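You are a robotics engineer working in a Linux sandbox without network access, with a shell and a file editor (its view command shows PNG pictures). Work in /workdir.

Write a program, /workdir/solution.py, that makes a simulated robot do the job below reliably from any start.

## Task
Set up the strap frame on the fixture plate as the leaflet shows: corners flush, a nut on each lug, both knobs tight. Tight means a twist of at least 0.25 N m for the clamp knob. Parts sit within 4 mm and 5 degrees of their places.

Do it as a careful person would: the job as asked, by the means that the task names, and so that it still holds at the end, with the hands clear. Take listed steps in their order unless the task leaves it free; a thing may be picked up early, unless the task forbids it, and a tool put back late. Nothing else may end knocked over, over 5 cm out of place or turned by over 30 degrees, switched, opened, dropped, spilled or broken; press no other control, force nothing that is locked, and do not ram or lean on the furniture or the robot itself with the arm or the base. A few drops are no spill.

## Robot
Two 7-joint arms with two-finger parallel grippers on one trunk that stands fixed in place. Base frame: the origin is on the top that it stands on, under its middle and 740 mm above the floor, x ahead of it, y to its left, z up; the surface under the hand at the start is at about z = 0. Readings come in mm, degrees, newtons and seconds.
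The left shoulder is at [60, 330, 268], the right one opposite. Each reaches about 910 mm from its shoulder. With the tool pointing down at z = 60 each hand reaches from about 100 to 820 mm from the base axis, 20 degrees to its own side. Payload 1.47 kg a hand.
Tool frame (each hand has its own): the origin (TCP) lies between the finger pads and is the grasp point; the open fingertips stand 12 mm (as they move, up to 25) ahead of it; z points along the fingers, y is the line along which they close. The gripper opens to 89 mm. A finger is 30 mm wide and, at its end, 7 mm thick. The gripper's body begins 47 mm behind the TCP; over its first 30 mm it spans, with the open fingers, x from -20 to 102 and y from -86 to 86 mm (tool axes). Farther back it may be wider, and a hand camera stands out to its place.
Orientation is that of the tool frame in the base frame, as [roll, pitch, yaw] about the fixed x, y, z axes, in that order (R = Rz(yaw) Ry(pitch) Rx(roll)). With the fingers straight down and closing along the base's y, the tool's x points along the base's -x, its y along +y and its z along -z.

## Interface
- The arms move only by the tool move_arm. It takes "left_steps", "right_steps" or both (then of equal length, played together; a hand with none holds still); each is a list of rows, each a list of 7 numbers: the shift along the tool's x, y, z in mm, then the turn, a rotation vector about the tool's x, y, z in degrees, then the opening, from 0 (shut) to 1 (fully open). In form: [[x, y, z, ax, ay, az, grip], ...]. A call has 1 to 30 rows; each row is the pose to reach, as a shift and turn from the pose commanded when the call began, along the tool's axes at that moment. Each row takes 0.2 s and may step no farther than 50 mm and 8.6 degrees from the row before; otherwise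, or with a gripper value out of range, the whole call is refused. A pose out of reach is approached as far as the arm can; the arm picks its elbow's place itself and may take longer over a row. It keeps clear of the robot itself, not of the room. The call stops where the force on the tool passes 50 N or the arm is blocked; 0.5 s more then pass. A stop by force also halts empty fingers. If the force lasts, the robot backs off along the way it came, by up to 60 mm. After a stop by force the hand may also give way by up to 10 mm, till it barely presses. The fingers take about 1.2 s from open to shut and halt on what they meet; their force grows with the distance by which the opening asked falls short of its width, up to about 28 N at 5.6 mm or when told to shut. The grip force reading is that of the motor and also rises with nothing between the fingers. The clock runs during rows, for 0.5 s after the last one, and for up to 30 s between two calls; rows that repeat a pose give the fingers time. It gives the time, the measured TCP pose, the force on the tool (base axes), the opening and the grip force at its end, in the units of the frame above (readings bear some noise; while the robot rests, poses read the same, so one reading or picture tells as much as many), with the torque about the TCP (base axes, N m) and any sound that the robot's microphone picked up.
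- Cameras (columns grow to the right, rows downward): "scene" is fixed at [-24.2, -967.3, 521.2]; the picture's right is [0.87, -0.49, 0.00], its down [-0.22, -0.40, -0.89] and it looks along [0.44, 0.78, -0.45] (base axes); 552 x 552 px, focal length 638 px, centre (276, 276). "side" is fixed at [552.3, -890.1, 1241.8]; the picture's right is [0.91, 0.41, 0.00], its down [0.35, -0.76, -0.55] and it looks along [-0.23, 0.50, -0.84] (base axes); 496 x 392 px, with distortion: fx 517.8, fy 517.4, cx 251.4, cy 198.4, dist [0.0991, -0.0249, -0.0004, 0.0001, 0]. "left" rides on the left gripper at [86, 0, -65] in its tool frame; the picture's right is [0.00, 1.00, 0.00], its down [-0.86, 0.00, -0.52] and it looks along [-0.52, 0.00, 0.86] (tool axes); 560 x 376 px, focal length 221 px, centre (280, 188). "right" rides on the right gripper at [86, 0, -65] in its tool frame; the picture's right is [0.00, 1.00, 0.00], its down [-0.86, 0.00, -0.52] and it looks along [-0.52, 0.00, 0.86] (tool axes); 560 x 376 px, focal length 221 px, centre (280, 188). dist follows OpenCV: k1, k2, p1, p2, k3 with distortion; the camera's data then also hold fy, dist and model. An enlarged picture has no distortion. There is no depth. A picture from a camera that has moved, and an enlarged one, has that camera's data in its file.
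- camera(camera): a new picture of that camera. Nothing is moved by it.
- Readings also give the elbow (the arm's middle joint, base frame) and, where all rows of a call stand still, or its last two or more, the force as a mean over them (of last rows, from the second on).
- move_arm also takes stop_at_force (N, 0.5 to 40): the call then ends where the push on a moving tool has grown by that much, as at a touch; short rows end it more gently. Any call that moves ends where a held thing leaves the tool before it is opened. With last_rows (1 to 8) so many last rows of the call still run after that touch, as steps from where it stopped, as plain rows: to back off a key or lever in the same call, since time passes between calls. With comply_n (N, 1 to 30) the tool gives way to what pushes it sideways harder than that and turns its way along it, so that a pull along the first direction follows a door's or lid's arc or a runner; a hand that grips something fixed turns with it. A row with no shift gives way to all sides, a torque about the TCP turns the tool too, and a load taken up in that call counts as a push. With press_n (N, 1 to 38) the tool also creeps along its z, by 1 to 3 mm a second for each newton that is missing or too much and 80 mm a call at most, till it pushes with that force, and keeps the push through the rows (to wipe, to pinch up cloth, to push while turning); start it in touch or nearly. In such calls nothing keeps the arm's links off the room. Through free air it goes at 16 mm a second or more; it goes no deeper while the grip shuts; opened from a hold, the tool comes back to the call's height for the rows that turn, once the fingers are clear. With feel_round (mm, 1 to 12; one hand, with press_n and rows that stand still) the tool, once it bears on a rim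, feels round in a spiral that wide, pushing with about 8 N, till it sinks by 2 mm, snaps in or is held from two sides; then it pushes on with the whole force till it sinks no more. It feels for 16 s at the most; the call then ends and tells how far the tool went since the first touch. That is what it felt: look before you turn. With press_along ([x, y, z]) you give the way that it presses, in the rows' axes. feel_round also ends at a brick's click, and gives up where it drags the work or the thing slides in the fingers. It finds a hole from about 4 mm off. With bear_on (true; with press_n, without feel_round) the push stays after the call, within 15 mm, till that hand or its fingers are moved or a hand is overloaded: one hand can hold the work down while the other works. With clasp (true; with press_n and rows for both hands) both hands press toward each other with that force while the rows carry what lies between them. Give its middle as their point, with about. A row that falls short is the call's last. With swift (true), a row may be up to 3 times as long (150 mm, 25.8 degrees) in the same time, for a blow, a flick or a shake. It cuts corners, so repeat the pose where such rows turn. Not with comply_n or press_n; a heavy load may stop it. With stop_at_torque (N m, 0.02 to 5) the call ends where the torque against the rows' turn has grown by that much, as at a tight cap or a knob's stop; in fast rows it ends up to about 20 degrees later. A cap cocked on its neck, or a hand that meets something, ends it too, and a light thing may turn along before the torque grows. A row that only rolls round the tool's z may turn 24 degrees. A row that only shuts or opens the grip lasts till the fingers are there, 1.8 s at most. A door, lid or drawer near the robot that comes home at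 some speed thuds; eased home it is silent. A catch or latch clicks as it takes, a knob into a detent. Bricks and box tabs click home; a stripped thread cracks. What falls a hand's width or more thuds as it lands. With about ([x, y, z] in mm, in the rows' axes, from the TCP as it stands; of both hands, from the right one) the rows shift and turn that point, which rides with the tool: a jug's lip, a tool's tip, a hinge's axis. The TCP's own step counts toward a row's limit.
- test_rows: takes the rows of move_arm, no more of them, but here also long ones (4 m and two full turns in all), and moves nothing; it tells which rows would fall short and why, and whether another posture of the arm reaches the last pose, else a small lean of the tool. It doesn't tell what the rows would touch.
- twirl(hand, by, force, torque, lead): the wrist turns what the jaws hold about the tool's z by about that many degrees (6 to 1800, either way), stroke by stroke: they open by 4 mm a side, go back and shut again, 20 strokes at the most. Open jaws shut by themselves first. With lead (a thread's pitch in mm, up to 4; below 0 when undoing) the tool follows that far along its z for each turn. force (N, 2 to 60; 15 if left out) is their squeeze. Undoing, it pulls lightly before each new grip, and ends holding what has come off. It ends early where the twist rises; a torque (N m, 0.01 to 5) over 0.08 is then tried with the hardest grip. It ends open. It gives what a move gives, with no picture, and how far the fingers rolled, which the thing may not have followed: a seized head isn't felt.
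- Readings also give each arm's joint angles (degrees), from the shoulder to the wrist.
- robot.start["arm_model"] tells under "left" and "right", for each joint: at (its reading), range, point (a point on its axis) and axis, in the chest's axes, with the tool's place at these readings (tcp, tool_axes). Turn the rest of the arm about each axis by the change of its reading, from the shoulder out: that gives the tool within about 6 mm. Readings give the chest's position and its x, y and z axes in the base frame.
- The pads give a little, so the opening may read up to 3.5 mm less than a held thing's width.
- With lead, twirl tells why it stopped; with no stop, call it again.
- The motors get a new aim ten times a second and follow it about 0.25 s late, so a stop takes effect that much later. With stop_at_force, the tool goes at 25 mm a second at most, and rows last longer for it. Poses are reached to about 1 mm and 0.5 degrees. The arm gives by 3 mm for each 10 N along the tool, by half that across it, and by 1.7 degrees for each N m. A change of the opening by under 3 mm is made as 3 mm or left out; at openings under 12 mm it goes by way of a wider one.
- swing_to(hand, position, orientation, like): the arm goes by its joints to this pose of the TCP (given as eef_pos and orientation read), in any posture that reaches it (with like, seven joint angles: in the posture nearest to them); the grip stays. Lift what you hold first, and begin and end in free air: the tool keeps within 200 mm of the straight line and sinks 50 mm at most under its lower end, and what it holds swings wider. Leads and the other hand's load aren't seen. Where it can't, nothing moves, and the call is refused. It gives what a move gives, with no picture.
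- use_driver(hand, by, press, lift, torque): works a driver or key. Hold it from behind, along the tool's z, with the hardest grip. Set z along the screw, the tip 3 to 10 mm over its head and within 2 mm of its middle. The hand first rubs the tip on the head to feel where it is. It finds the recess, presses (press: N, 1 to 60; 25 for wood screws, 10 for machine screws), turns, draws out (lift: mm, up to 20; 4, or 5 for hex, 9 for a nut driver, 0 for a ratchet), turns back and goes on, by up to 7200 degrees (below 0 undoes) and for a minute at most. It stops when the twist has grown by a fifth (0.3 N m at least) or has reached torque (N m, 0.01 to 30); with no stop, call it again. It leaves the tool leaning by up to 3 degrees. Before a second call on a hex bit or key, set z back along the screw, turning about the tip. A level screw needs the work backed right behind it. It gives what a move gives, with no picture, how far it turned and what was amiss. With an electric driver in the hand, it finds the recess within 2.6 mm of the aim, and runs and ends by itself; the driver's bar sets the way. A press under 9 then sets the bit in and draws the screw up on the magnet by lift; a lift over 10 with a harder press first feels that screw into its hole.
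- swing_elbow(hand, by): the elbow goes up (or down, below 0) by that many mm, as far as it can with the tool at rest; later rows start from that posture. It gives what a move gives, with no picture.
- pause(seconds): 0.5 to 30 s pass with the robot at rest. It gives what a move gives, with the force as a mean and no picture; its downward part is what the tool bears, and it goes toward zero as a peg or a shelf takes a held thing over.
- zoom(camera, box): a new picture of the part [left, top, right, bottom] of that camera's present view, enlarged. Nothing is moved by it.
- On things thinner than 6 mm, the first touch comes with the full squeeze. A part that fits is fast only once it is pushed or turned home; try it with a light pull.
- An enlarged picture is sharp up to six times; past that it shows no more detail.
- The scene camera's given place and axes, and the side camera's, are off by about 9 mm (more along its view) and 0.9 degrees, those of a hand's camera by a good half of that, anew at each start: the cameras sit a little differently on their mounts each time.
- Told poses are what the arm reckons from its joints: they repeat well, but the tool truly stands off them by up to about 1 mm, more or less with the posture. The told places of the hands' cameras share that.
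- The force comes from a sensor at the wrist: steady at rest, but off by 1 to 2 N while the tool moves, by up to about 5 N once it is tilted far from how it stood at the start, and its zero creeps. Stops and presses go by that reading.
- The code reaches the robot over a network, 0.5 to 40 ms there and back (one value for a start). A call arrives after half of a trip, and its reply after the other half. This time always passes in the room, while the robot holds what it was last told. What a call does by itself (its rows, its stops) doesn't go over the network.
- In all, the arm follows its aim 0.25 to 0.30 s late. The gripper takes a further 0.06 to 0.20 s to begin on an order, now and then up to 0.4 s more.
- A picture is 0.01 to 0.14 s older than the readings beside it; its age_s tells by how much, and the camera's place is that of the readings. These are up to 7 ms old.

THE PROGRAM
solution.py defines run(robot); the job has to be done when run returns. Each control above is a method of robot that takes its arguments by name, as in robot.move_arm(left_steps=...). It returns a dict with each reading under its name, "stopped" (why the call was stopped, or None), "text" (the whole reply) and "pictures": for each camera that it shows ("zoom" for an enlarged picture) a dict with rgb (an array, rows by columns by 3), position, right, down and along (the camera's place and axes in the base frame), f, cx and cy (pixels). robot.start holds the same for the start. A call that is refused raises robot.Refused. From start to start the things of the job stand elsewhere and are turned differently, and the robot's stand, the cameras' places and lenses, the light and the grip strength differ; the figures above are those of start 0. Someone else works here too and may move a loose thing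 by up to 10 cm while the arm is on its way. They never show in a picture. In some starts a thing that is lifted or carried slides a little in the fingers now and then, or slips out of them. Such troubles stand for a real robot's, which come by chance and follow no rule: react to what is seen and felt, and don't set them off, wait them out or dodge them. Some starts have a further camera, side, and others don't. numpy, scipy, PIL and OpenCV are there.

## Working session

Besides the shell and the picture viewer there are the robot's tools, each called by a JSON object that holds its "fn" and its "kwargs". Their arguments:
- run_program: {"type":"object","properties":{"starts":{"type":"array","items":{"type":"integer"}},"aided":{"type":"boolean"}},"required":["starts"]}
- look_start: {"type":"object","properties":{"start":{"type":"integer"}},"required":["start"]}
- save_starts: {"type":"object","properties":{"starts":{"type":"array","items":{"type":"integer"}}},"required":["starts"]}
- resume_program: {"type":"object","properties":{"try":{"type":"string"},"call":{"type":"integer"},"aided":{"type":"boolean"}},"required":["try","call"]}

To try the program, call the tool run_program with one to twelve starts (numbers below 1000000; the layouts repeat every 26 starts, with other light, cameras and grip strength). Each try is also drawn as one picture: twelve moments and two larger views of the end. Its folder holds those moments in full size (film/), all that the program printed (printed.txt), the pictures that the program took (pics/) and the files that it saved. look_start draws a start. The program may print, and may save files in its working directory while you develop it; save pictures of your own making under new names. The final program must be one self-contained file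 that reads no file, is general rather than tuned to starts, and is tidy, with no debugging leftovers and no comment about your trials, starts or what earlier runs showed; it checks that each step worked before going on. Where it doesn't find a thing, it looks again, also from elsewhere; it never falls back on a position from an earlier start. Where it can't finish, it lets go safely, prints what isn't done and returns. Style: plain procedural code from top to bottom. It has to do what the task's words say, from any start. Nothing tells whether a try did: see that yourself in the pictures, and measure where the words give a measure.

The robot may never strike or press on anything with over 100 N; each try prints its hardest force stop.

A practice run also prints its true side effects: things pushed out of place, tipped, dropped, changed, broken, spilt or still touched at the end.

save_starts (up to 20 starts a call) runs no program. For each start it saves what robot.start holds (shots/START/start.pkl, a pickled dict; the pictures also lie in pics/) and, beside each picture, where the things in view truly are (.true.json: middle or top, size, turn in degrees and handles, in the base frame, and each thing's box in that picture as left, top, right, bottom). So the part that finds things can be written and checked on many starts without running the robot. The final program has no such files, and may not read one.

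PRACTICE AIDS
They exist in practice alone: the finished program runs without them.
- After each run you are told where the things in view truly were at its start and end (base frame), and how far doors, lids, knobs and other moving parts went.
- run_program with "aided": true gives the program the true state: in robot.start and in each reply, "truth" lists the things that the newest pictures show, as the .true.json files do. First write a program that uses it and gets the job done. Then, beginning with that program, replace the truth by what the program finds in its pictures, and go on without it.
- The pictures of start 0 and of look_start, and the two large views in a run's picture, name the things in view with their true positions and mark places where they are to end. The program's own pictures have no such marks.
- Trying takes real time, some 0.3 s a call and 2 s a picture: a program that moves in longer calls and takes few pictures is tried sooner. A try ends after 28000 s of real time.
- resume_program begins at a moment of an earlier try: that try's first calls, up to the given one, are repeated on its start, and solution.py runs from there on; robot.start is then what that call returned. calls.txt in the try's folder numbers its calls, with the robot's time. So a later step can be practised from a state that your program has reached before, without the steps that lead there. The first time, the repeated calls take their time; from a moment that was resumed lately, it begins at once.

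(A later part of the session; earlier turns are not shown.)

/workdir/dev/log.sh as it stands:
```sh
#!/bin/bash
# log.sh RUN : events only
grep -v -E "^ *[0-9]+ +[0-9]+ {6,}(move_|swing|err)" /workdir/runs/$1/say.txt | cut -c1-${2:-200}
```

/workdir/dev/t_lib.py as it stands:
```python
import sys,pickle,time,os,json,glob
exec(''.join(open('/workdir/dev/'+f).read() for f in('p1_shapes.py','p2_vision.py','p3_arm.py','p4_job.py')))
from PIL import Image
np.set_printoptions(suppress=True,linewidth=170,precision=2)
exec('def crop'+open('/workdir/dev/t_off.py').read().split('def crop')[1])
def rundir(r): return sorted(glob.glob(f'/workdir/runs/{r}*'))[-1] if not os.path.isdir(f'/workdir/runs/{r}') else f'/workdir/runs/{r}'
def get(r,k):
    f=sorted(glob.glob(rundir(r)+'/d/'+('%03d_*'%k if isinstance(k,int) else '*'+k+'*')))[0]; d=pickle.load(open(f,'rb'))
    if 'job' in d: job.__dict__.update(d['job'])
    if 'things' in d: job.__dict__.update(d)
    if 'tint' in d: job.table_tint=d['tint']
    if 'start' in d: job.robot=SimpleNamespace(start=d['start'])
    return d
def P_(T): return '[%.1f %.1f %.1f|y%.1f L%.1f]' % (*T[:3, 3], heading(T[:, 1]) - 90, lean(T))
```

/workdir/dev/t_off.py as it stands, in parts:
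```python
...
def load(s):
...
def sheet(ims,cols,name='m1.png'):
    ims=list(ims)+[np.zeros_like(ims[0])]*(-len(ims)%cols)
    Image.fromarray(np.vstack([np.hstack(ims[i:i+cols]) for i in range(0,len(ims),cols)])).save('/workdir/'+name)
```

View /workdir/start0/pics/000_side.png

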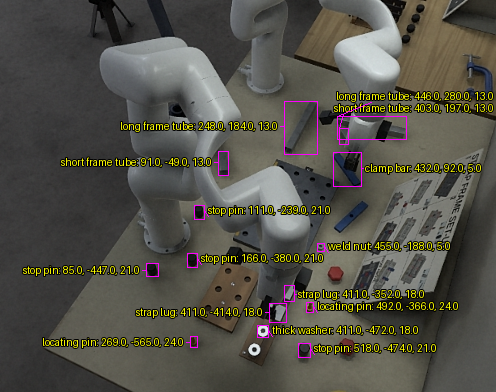

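View /workdir/runs/014_start2/film.png

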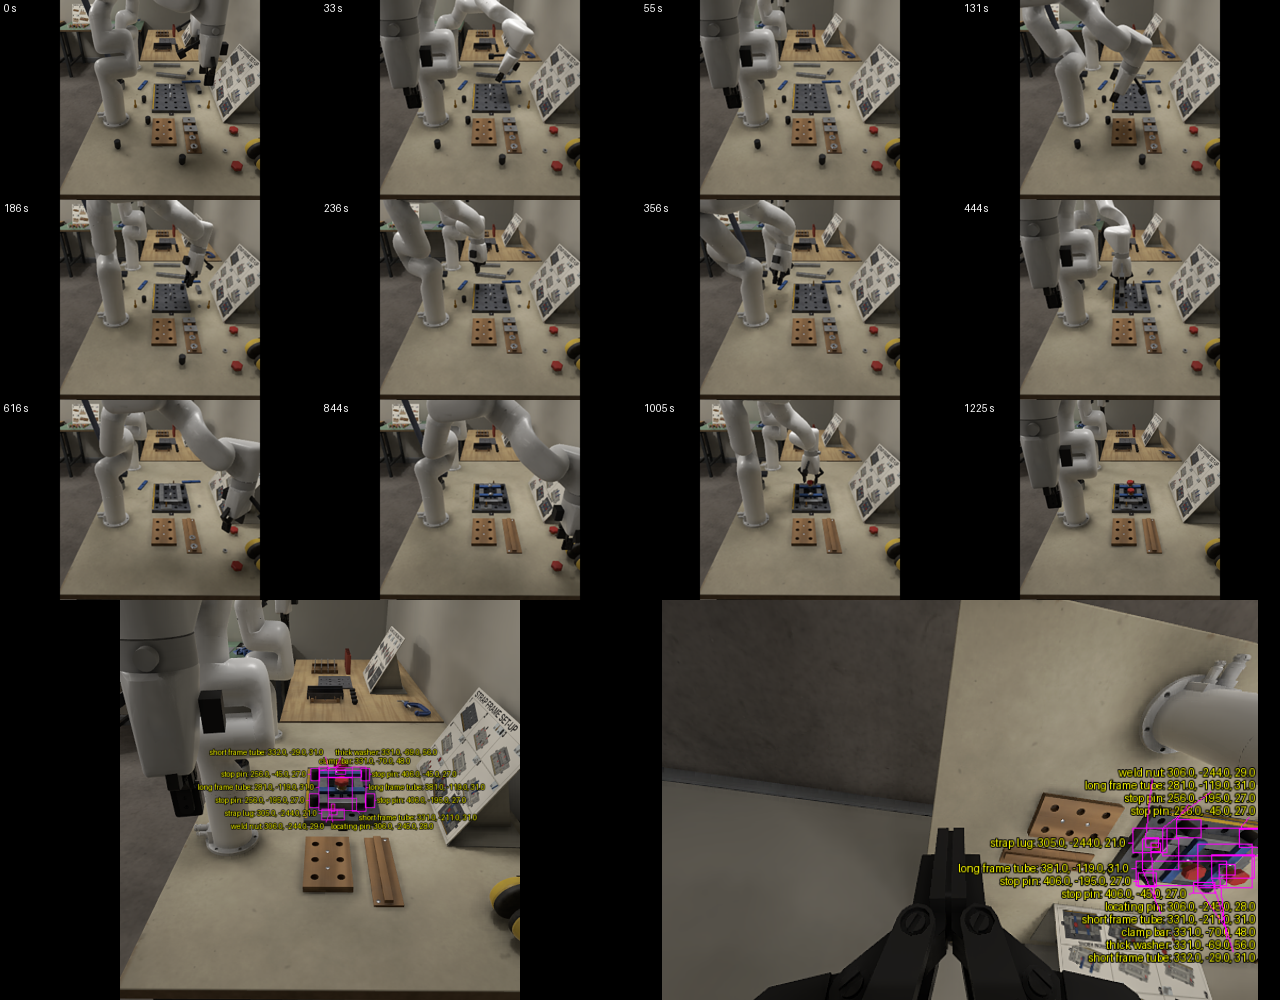

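```bash
cd /workdir && cat runs/014_start2/printed.txt | tail -40; echo ------; cat runs/013_start1/printed.txt | tail -50; dev/log.sh 013_start1 190 | grep -v -E "fit [0-9]+" | tail -50
```

```text
The frame is set up.
------
Trying again: the stop pin has slipped out of the fingers.
Trying again: the locating pin has slipped out of the fingers.
Trying again: there is no way to grip the locating pin.
Trying again: there is no way to grip the locating pin.
Trying again: there is no way to grip the locating pin.
dev limit
 140   179 plan stop pin [460.2 -63.1 0.0|y6.5 L0.0] -> [355.2 -44.0 6.1|y0.0 L0.0] right cost 0.6 pick [460.2 -63.1 42.2|y-113.5 L0.0] place [355.2 -44.0 48.3|y-135.0 L0.0] open 39/39
 173   208 misfit stop pin [-0.1 -0.1  0. ] 0.0
 173   208 STEP stop pin [-75.  75.] 24
 173   209 plan stop pin [413.8 -459.8 0.0|y-5.4 L0.0] -> [205.1 105.9 6.1|y0.0 L0.0] right cost 0.3 pick [413.8 -459.8 42.2|y-200.4 L0.0] place [205.1 105.9 48.3|y-105.0 L0.0] open 39/39
 184   218 TROUBLE the stop pin has slipped out of the fingers
 184   219 plan stop pin [496.9 -216.3 0.0|y5.5 L0.0] -> [205.1 105.9 6.1|y0.0 L0.0] right cost 0.4 pick [496.9 -216.3 42.2|y-204.5 L0.0] place [205.1 105.9 48.3|y-105.0 L0.0] open 39/39
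 210   241 misfit stop pin [-0.5 -1.   0. ] 0.0
 210   241 STEP stop pin [-75. -75.] 36
 241   260 find stop pin 4 ['0.79 [414.7 -460.3 0.0|y-7.4 L0.0]'] 37
 241   261 plan stop pin [414.7 -460.3 0.0|y-7.4 L0.0] -> [205.2 -44.1 6.1|y0.0 L0.0] right cost 0.6 pick [414.7 -460.3 42.2|y-202.4 L0.0] place [205.2 -44.1 48.3|y-120.0 L0.0] open 39/39
 270   287 misfit stop pin [-0.5 -0.5  0. ] 0.0
 270   287 STEP locating pin [ 25. 125.] 47
 270   291 plan locating pin [97.0 -150.1 0.0|y1.4 L0.0] -> [305.1 156.0 4.1|y0.0 L0.0] left cost 2.2 pick [96.9 -147.2 42.7|y-268.6 L12.0] place [307.9 156.7 46.7|y15.0 L12.0] open 22/22
 305   327 misfit locating pin [ 0.3 -0.   0. ] 0.0
 305   327 STEP locating pin [ -25. -125.] 57
 305   335 plan locating pin [215.9 -435.4 0.0|y-0.2 L0.0] -> [255.2 -94.0 4.1|y0.0 L0.0] right cost 2.8 pick [218.4 -436.9 42.7|y-210.2 L12.0] place [257.7 -92.6 46.7|y-150.0 L12.0] open 22
 325   356 TROUBLE the locating pin has slipped out of the fingers
 354   380 find locating pin 4 ['0.57 [225.6 -73.4 29.2|y-200.0 L80.3]'] 60
 354   381 plan locating pin [225.6 -73.4 29.2|y-200.0 L80.3] -> [255.2 -94.0 4.1|y0.0 L0.0] None
 354   382 plan locating pin [225.6 -73.4 29.2|y-200.0 L80.3] -> [115.0 -35.0 0.0|y0.0 L0.0] None
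 354   383 plan locating pin [225.6 -73.4 29.2|y-200.0 L80.3] -> [450.0 10.0 0.0|y0.0 L0.0] None
 354   385 plan locating pin [225.6 -73.4 29.2|y-200.0 L80.3] -> [110.0 45.0 0.0|y0.0 L0.0] None
 354   386 plan locating pin [225.6 -73.4 29.2|y-200.0 L80.3] -> [-80.0 95.0 0.0|y0.0 L0.0] None
 354   388 plan locating pin [225.6 -73.4 29.2|y-200.0 L80.3] -> [-80.0 -100.0 0.0|y0.0 L0.0] None
 354   388 TROUBLE there is no way to grip the locating pin
 383   419 find locating pin 4 ['0.65 [225.1 -73.2 29.2|y-200.2 L80.3]'] 61
 383   421 plan locating pin [225.2 -73.2 29.2|y-200.2 L80.3] -> [255.2 -94.0 4.1|y0.0 L0.0] None
 383   422 plan locating pin [225.2 -73.2 29.2|y-200.2 L80.3] -> [115.0 -35.0 0.0|y0.0 L0.0] None
 383   424 plan locating pin [225.2 -73.2 29.2|y-200.2 L80.3] -> [450.0 10.0 0.0|y0.0 L0.0] None
 383   425 plan locating pin [225.2 -73.2 29.2|y-200.2 L80.3] -> [110.0 45.0 0.0|y0.0 L0.0] None
 383   426 plan locating pin [225.2 -73.2 29.2|y-200.2 L80.3] -> [-80.0 95.0 0.0|y0.0 L0.0] None
 383   428 plan locating pin [225.2 -73.2 29.2|y-200.2 L80.3] -> [-80.0 -100.0 0.0|y0.0 L0.0] None
 383   428 TROUBLE there is no way to grip the locating pin
 412   460 find locating pin 4 ['0.62 [225.3 -73.2 29.2|y-200.0 L80.3]'] 62
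 412   461 plan locating pin [225.3 -73.2 29.2|y-200.0 L80.3] -> [255.2 -94.0 4.1|y0.0 L0.0] None
 412   462 plan locating pin [225.3 -73.2 29.2|y-200.0 L80.3] -> [115.0 -35.0 0.0|y0.0 L0.0] None
 412   463 plan locating pin [225.3 -73.2 29.2|y-200.0 L80.3] -> [450.0 10.0 0.0|y0.0 L0.0] None
 412   464 plan locating pin [225.3 -73.2 29.2|y-200.0 L80.3] -> [110.0 45.0 0.0|y0.0 L0.0] None
 412   466 plan locating pin [225.3 -73.2 29.2|y-200.0 L80.3] -> [-80.0 95.0 0.0|y0.0 L0.0] None
 412   467 plan locating pin [225.3 -73.2 29.2|y-200.0 L80.3] -> [-80.0 -100.0 0.0|y0.0 L0.0] None
 412   467 TROUBLE there is no way to grip the locating pin
 441   497 find locating pin 4 ['0.59 [225.1 -73.1 29.2|y-200.1 L80.3]'] 63
 441   499 plan locating pin [225.1 -73.1 29.2|y-200.1 L80.3] -> [255.2 -94.0 4.1|y0.0 L0.0] None
 441   500 plan locating pin [225.1 -73.1 29.2|y-200.1 L80.3] -> [115.0 -35.0 0.0|y0.0 L0.0] None
 441   502 plan locating pin [225.1 -73.1 29.2|y-200.1 L80.3] -> [450.0 10.0 0.0|y0.0 L0.0] None
 441   503 plan locating pin [225.1 -73.1 29.2|y-200.1 L80.3] -> [110.0 45.0 0.0|y0.0 L0.0] None
 441   504 plan locating pin [225.1 -73.1 29.2|y-200.1 L80.3] -> [-80.0 95.0 0.0|y0.0 L0.0] None
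 441   506 plan locating pin [225.1 -73.1 29.2|y-200.1 L80.3] -> [-80.0 -100.0 0.0|y0.0 L0.0] None
 441   506 TROUBLE there is no way to grip the locating pin
 441   506 END
```

```bash
cd /workdir && for r in 013_start1 015_start0; do echo == $r; grep -n -B9 "slipped" runs/$r/say.txt | grep -v " err " | cut -c1-200; done; grep -c "STEP" runs/015_*/say.txt; grep -c slipped runs/015_*/say.txt
```

```text
== 013_start1
175- 180   213    fit 26 sight stop pin share 0.90 d [ 0.3 -0.4  0. ] [ 0.   0.  -1.3]
176- 181   214       move_ r [ 414.3 -460.1   80. ] F [ 0.2 -0.1 -0.6] w 38.9 0.0 t233   
178- 182   216       move_ r [ 414.2 -460.2   42.2] F [-0.2 -0.1 -0.5] w 38.9 0.0 t237 {'stop_at_force': 4}  
180- 183   217       move_ r [ 414.2 -460.2   42.2] F [-0.4  0.1 -0.5] w 24.4 27.7 t238   
182- 184   218       move_ r [ 413.7 -460.3  148.9] F [-0.1 -0.1 -0.6] w 0.0 18.1 t240  stopped in row 6 (right hand): the held thing left the tool; the commanded pose is now the measured one 
183: 184   218 TROUBLE the stop pin has slipped out of the fingers
--
350- 319   350       move_ r [ 218.8 -438.    42.7] F [-0.5 -0.1 -0.3] w 21.6 0.0 t408 {'stop_at_force': 4}  
352- 320   351       move_ r [ 219.4 -438.2   43.4] F [ 0.7 -0.5  1.7] w 9.6 28.0 t409   
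354- 321   352       move_ r [ 230.5 -445.3  150.6] F [-0.3 -0.2 -0.6] w 9.6 28.1 t411   
356- 322   354       swing r [ 319.8 -292.6  157.4] F [ 0.   0.3 -0.4] w 9.6 27.9 t412   
358- 324   356       swing r [267.5 -85.2 149.9] F [ 0.   0.1 -0.2] w 0.0 20.0 t415  stopped (right hand): the held thing left the tool; the commanded pose is now the measured one 
359: 325   356 TROUBLE the locating pin has slipped out of the fingers
== 015_start0
117- 135  1188    fit 16 sight stop pin share 0.88 d [-0.1 -0.3  0. ] [0.  0.  3.2]
118- 136  1188       move_ r [ 116.4 -229.3   80. ] F [-0.4  0.   0.5] w 38.8 0.0 t229   
120- 137  1191       move_ r [ 116.7 -229.7   42.9] F [-0.3  0.   0.4] w 38.8 0.1 t232 {'stop_at_force': 4}  
122- 138  1192       move_ r [ 116.7 -229.8   42.9] F [-0.3 -0.3  0.5] w 24.8 27.8 t234   
124- 139  1193       move_ r [ 134.9 -203.6  150.6] F [-0.3  0.1  0.5] w 0.0 14.1 t235  stopped in row 6 (right hand): the held thing left the tool; the commanded pose is now the measured one 
125: 139  1193 TROUBLE the stop pin has slipped out of the fingers
runs/015_start0/say.txt:4
runs/015_start10/say.txt:0
runs/015_start11/say.txt:12
runs/015_start12/say.txt:0
runs/015_start3/say.txt:4
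runs/015_start4/say.txt:0
runs/015_start5/say.txt:0
runs/015_start6/say.txt:7
runs/015_start7/say.txt:0
runs/015_start8/say.txt:0
runs/015_start9/say.txt:0
runs/015_start0/say.txt:1
runs/015_start10/say.txt:0
runs/015_start11/say.txt:0
runs/015_start12/say.txt:0
runs/015_start3/say.txt:0
runs/015_start4/say.txt:0
runs/015_start5/say.txt:0
runs/015_start6/say.txt:0
runs/015_start7/say.txt:0
runs/015_start8/say.txt:0
runs/015_start9/say.txt:0
```

```bash
cd /workdir && for r in 013_start1 015_start0 015_start3 015_start6 015_start11 013_start2; do echo == $r; grep "check_hold" runs/$r/say.txt | awk '{ $1="";$2=""; print }' | python -c "
import sys,re
for l in sys.stdin:
    v=[float(x) for x in re.findall(r'-?\d+\.\d*',l.split(' d ')[1])]
    if max(map(abs,v[:3]))>1.8 or max(map(abs,v[3:]))>2.5: print(l.strip())
"; done
```

```text
== 013_start1
fit 30 check_hold stop pin share 0.80 d [ 2.1 -1.3 0. ] [ 0.3 -0. 0. ]
fit 31 check_hold stop pin share 0.64 d [ 1.5 -0.2 -0.9] [-0. -3.6 -0. ]
fit 41 check_hold stop pin share 0.79 d [ 1.7 -1.4 1.9] [ 0. -0.2 0. ]
fit 54 check_hold locating pin share 0.50 d [ 2.9 -0.1 7.3] [-0. 6.3 -0. ]
== 015_start0
fit 8 check_hold stop pin share 0.86 d [ 1.9 -0.7 0.3] [ 0. -0. 0.]
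fit 31 check_hold stop pin share 0.76 d [-0.1 -0. -0.2] [ 0. 2.9 -0. ]
fit 33 check_hold stop pin share 0.76 d [-1.1 0.1 1.3] [-0. 2.7 0. ]
== 015_start3
== 015_start6
fit 9 check_hold stop pin share 0.78 d [-1.2 -0.2 1.5] [-0. 2.7 0. ]
== 015_start11
fit 29 check_hold stop pin share 0.58 d [ 5.3 -0. -4.6] [-0. -7.5 0. ]
fit 80 check_hold long tube share 0.77 d [1.4 0.1 2.9] [ 0. -0.1 0. ]
fit 81 check_hold long tube share 0.79 d [-2.3 -0. 0.6] [-0. 0.2 0. ]
== 013_start2
fit 69 check_hold long tube share 0.84 d [2.8 0.1 0.7] [ 0. -1. 0.1]
fit 71 check_hold long tube share 0.76 d [2.4 0.1 0.9] [ 0. -1. 0.2]
fit 103 check_hold short tube share 0.60 d [-4.6 -0.9 4. ] [-0. -3.1 -0.3]
fit 120 check_hold lug share 0.90 d [1.9 0.8 0.9] [-0.1 0.3 0.2]
fit 185 check_hold washer share 0.57 d [ 1.1 0.2 -7.1] [ -0.1 -22.1 0. ]
```

```bash
cd /workdir && export OMP_NUM_THREADS=1 && ls runs/013_start2/d | grep plate_here | tr '\n' ' ' | cut -c1-900; cat > /tmp/a.py <<'E'
exec(open('/workdir/dev/t_lib.py').read())
fs=sorted(glob.glob('/workdir/runs/013_start2/d/*plate_here*'))
ims=[pickle.load(open(fs[k],'rb'))['views'][0]['rgb'] for k in (-1,-9,-13)]
d=get('013_start1',60); v=d['views'][0]; print(v['rgb'].shape)
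ims.append(cv2.resize(v['rgb'],(560,376),interpolation=cv2.INTER_AREA))
sheet(ims,2)
E
python /tmp/a.py
```

```text
007_plate_here.pkl 012_plate_here.pkl 017_plate_here.pkl 022_plate_here.pkl 027_plate_here.pkl 032_plate_here.pkl 037_plate_here.pkl 042_plate_here.pkl 047_plate_here.pkl 052_plate_here.pkl 057_plate_here.pkl 062_plate_here.pkl 067_plate_here.pkl 072_plate_here.pkl 077_plate_here.pkl 082_plate_here.pkl 084_plate_here.pkl 089_plate_here.pkl 094_plate_here.pkl 099_plate_here.pkl 104_plate_here.pkl 109_plate_here.pkl 114_plate_here.pkl 119_plate_here.pkl 124_plate_here.pkl 129_plate_here.pkl 134_plate_here.pkl 139_plate_here.pkl 144_plate_here.pkl 149_plate_here.pkl 154_plate_here.pkl 159_plate_here.pkl 164_plate_here.pkl 169_plate_here.pkl 174_plate_here.pkl 179_plate_here.pkl 186_plate_here.pkl 
(752, 1120, 3)
```

View /workdir/m1.png

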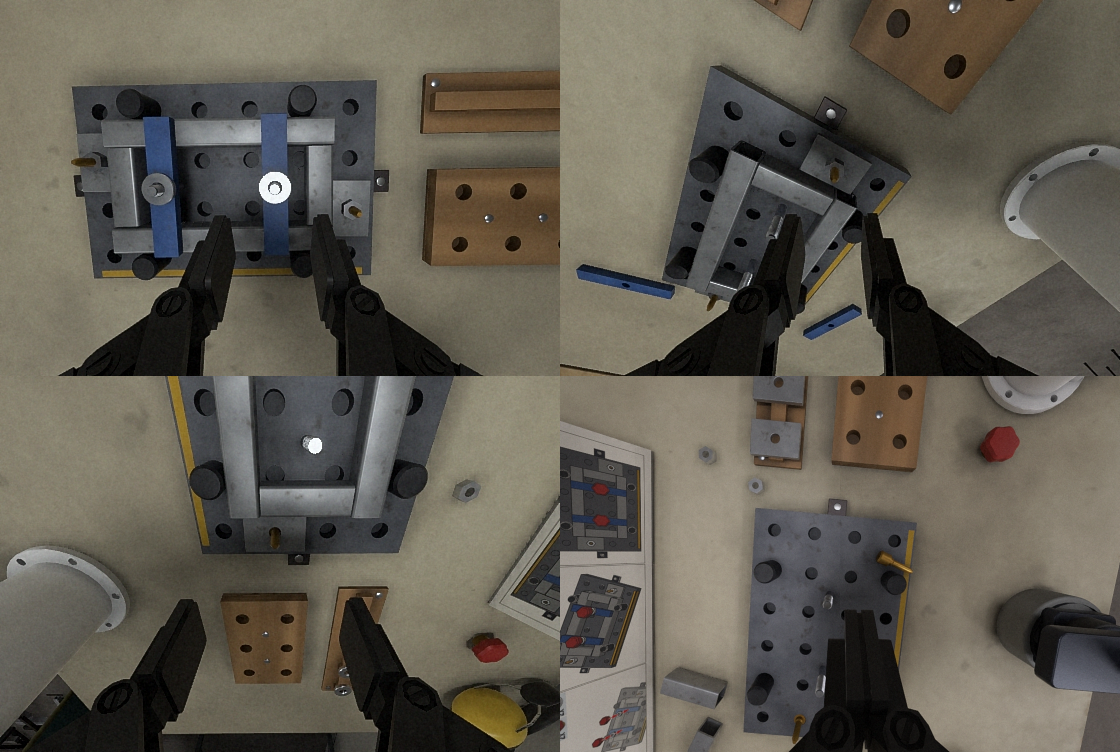

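```bash
cd /workdir && grep -v " err " runs/015_start0/say.txt | tail -62 | cut -c1-190 | grep -v " fit " | tail -48; grep -h REFUSED runs/015_*/say.txt | cut -c1-260 | cut -d' ' -f6- | sort | uniq -c | sort -rn | head
```

```text
 183  1343       move_ r [ 205.5 -394.2  150.1] F [ 0.2 -0.1 -1.4] w 24.8 27.9 t346   
 184  1346       swing r [ 322.6 -255.5  170.3] F [-0.1  0.  -1.2] w 24.8 27.3 t348   
 186  1348       swing r [274.4 -11.7 150. ] F [-0.1 -0.1 -1. ] w 24.8 27.5 t351   
 191  1353       move_ r [261.6 -35.6  83.4] F [-0.1 -0.1 -1.2] w 24.8 27.5 t354   
 193  1356       move_ r [261.8 -35.6  65.3] F [-0.3 -0.2 -1. ] w 24.4 27.6 t356 {'stop_at_force': 6}  
 194  1356       move_ r [261.9 -35.5  65.4] F [-0.2 -0.2 -1.1] w 24.4 27.8 t357 {'stop_at_force': 6}  
 195  1357       move_ r [260.  -36.2  65.2] F [-0.1  0.  -1.1] w 24.4 27.4 t358 {'stop_at_force': 6}  
 196  1358       move_ r [261.7 -35.8  65.8] F [-0.1 -0.1 -1.1] w 24.4 28.0 t358 {'stop_at_force': 6}  
 197  1360       move_ r [261.4 -35.9  59.1] F [-0.1  0.  -0.9] w 24.4 27.7 t360 {'stop_at_force': 10} stopped in row 6 (right hand): the force on the tool changed by as much as was asked; t
 198  1370       move_ r [261.7 -36.6  49.5] F [-0.4 -0.2  0.6] w 24.4 27.5 t369 {'press_n': 14, 'feel_round': 4, 'press_along': [0.5560267964527319, 0.0006170470103541483, 0.831164135943976
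 198  1370    TEXT ["right joints allow a turn about the tool's z of: [210.0, -180.0]", 'the right tool went since the first touch: [0.3, -0.9, -0.1]', 'stopped in row 1 (right hand): it san
 199  1371       move_ r [261.7 -36.6  49.5] F [-0.2 -0.2  0.1] w 38.8 0.1 t370   
 200  1372       move_ r [277.1 -11.3 150.3] F [-0.3 -0.1  0.1] w 38.8 0.1 t372   
 202  1373 misfit stop pin [ 0.2 -0.2  0.2] 0.0
 202  1373 STEP stop pin [-75. -75.] 36
 203  1374       move_ r [277.1 -11.2 150.4] F [-0.3  0.   0. ] w 0.0 22.6 t373   
 204  1378       swing r [173.7 -64.4 217.3] F [-0.4  0.3  0. ] w 0.0 22.7 t377   
 211  1383       swing r [ 168.9 -186.1  223.2] F [-0.3  0.1  0.2] w 0.0 22.6 t382   
 218  1389       swing r [ 184.4 -158.7  219.9] F [ 0.   0.1 -0.3] w 0.0 22.7 t386   
 225  1393       swing r [  63.1 -105.9  223. ] F [ 0.  -0.1  0.1] w 0.0 23.1 t389   
 231  1399 find stop pin 4 ['0.76 [107.9 -199.4 12.5|y-246.8 L90.0]'] 37
 231  1400 plan stop pin [107.9 -199.4 12.5|y-246.8 L90.0] -> [256.0 -194.5 6.2|y-0.0 L0.0] None
 231  1401 plan stop pin [107.9 -199.4 12.5|y-246.8 L90.0] -> [100.0 -160.0 0.0|y0.0 L0.0] None
 231  1402 plan stop pin [107.9 -199.4 12.5|y-246.8 L90.0] -> [25.0 -190.0 0.0|y0.0 L0.0] None
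 231  1403 plan stop pin [107.9 -199.4 12.5|y-246.8 L90.0] -> [-25.0 -125.0 0.0|y0.0 L0.0] None
 231  1404 plan stop pin [107.9 -199.4 12.5|y-246.8 L90.0] -> [-55.0 -200.0 0.0|y0.0 L0.0] None
 231  1405 plan stop pin [107.9 -199.4 12.5|y-246.8 L90.0] -> [155.0 25.0 0.0|y0.0 L0.0] None
 231  1405 TROUBLE there is no way to grip the stop pin
 232  1412       move_ r [  64.  -106.6  223. ] F [-0.1  0.   0. ] w 0.0 22.2 t400   
 232  1413    NO ROUTE right [119.9 -699.9 348.1|y10.0 L0.0]
 232  1413 TROUBLE the right arm has no way to its rest
 233  1413       move_ r [  64.  -106.6  223. ] F [-0.3  0.   0. ] w 0.0 22.5 t402   
 233  1414    NO ROUTE right [316.8 -232.7 296.2|y55.0 L38.0]
 233  1414    NO ROUTE right [308.3 -228.3 296.2|y75.0 L38.0]
 233  1415    NO ROUTE right [391.5 -209.2 296.2|y55.0 L38.0]
 233  1415    NO ROUTE right [323.2 -539.7 296.2|y35.0 L38.0]
 233  1416    NO ROUTE right [316.8 -532.7 296.2|y55.0 L38.0]
 233  1416    NO ROUTE right [326.9 -548.6 296.2|y15.0 L38.0]
 233  1417    NO ROUTE right [411.0 -550.4 303.3|y-145.0 L27.0]
 233  1417    NO ROUTE right [422.2 -562.2 303.3|y-125.0 L27.0]
 233  1418    NO ROUTE right [404.5 -535.5 303.3|y-165.0 L27.0]
 233  1418    NO ROUTE right [361.0 -270.4 303.3|y-145.0 L27.0]
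 233  1419    NO ROUTE right [372.2 -282.2 303.3|y-125.0 L27.0]
 233  1419    NO ROUTE right [354.5 -255.5 303.3|y-165.0 L27.0]
 234  1423       move_ r [  64.  -106.6  223. ] F [-0.2  0.  -0.1] w 0.0 22.7 t408   
 234  1423    NO ROUTE right [119.9 -699.9 348.1|y10.0 L0.0]
 234  1423 TROUBLE the right arm has no way to its rest
 234  1423 END
     18   REFUSED swing_to it found no way there; nothing moved
```

```bash
cd /workdir && cp -r dev /tmp/dev_ctx3 && cp -r dev dev_old3 && cat runs/01[35]_*/say.txt | grep -E " fit [0-9]+ (sight|<genexpr>|inspect|check_hold) " | python -c "
import sys,re,collections,numpy as np
d=collections.defaultdict(list)
for l in sys.stdin:
    m=re.search(r'fit \d+ (\S+) (.*) share (\S+)',l); d[m[1],m[2]].append(float(m[3]))
for k in sorted(d): print(k,len(d[k]),np.percentile(d[k],[0,10,50,100]).round(2))
"; grep -h "TEXT" runs/014_start2/say.txt | cut -c1-420
```

```text
('<genexpr>', 'locating pin') 4 [0.81 0.82 0.84 0.89]
('<genexpr>', 'long tube') 2 [0.78 0.79 0.82 0.85]
('<genexpr>', 'lug') 1 [0.94 0.94 0.94 0.94]
('<genexpr>', 'short tube') 2 [0.77 0.78 0.81 0.85]
('<genexpr>', 'stop pin') 14 [0.73 0.75 0.82 0.96]
('check_hold', 'bar') 8 [0.93 0.93 0.94 0.95]
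('check_hold', 'knob') 2 [0.69 0.69 0.7  0.71]
('check_hold', 'locating pin') 28 [0.5  0.71 0.88 0.97]
('check_hold', 'long tube') 16 [0.7  0.74 0.79 0.84]
('check_hold', 'lug') 12 [0.7  0.75 0.81 0.9 ]
('check_hold', 'nut') 8 [0.69 0.69 0.73 0.78]
('check_hold', 'short tube') 16 [0.6  0.71 0.86 0.95]
('check_hold', 'stop pin') 88 [0.58 0.75 0.82 0.93]
('check_hold', 'washer') 10 [0.32 0.52 0.57 0.71]
('sight', 'bar') 4 [0.92 0.92 0.93 0.95]
('sight', 'knob') 14 [0.62 0.62 0.64 0.69]
('sight', 'locating pin') 16 [0.72 0.76 0.82 0.88]
('sight', 'long tube') 8 [0.5  0.52 0.66 0.74]
('sight', 'lug') 10 [0.46 0.46 0.61 0.73]
('sight', 'nut') 4 [0.69 0.72 0.83 0.93]
('sight', 'short tube') 8 [0.6  0.66 0.72 0.83]
('sight', 'stop pin') 48 [0.67 0.8  0.88 0.92]
('sight', 'washer') 4 [0.55 0.57 0.62 0.64]
  25   610    TEXT ['fingers rolled: 1070.0', 'strokes: 7'] [0.01, -0.04, -0.01] [16.5, -5.5, 27.8, 146.5, 3.0, 38.6, 151.9]
  26   660    TEXT ['fingers rolled: 900.0', 'strokes: 6'] [0.02, -0.04, 0.0] [14.9, -4.9, 29.3, 146.6, 3.5, 38.0, 151.3]
  53   727    TEXT ['fingers rolled: 1130.0', 'strokes: 7'] [0.0, 0.03, -0.01] [-22.6, -28.0, 55.9, 156.3, 33.7, 45.9, 175.3]
  54   790    TEXT ['fingers rolled: 854.0', 'strokes: 7', 'stopped: the twist at the wrist rose to the torque asked for'] [0.01, 0.03, 0.0] [-10.3, -21.8, 43.5, 157.4, 22.9, 41.4, 112.7]
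  55   810    TEXT ['fingers rolled: 0.0', 'strokes: 2', 'stopped: the twist at the wrist rose to the torque asked for'] [0.02, 0.02, -0.01] [-10.2, -21.8, 43.4, 157.4, 22.9, 41.4, 113.3]
  56   832    TEXT ['fingers rolled: 0.0', 'strokes: 2', 'stopped: the twist at the wrist rose to the torque asked for'] [0.04, 0.01, 0.01] [-11.1, -22.2, 44.4, 157.5, 23.9, 41.4, 119.0]
  57   856    TEXT ['fingers rolled: 0.0', 'strokes: 2', 'stopped: the twist at the wrist rose to the torque asked for'] [-0.01, 0.05, 0.0] [-11.3, -22.5, 44.7, 157.6, 24.5, 41.2, 122.0]
```

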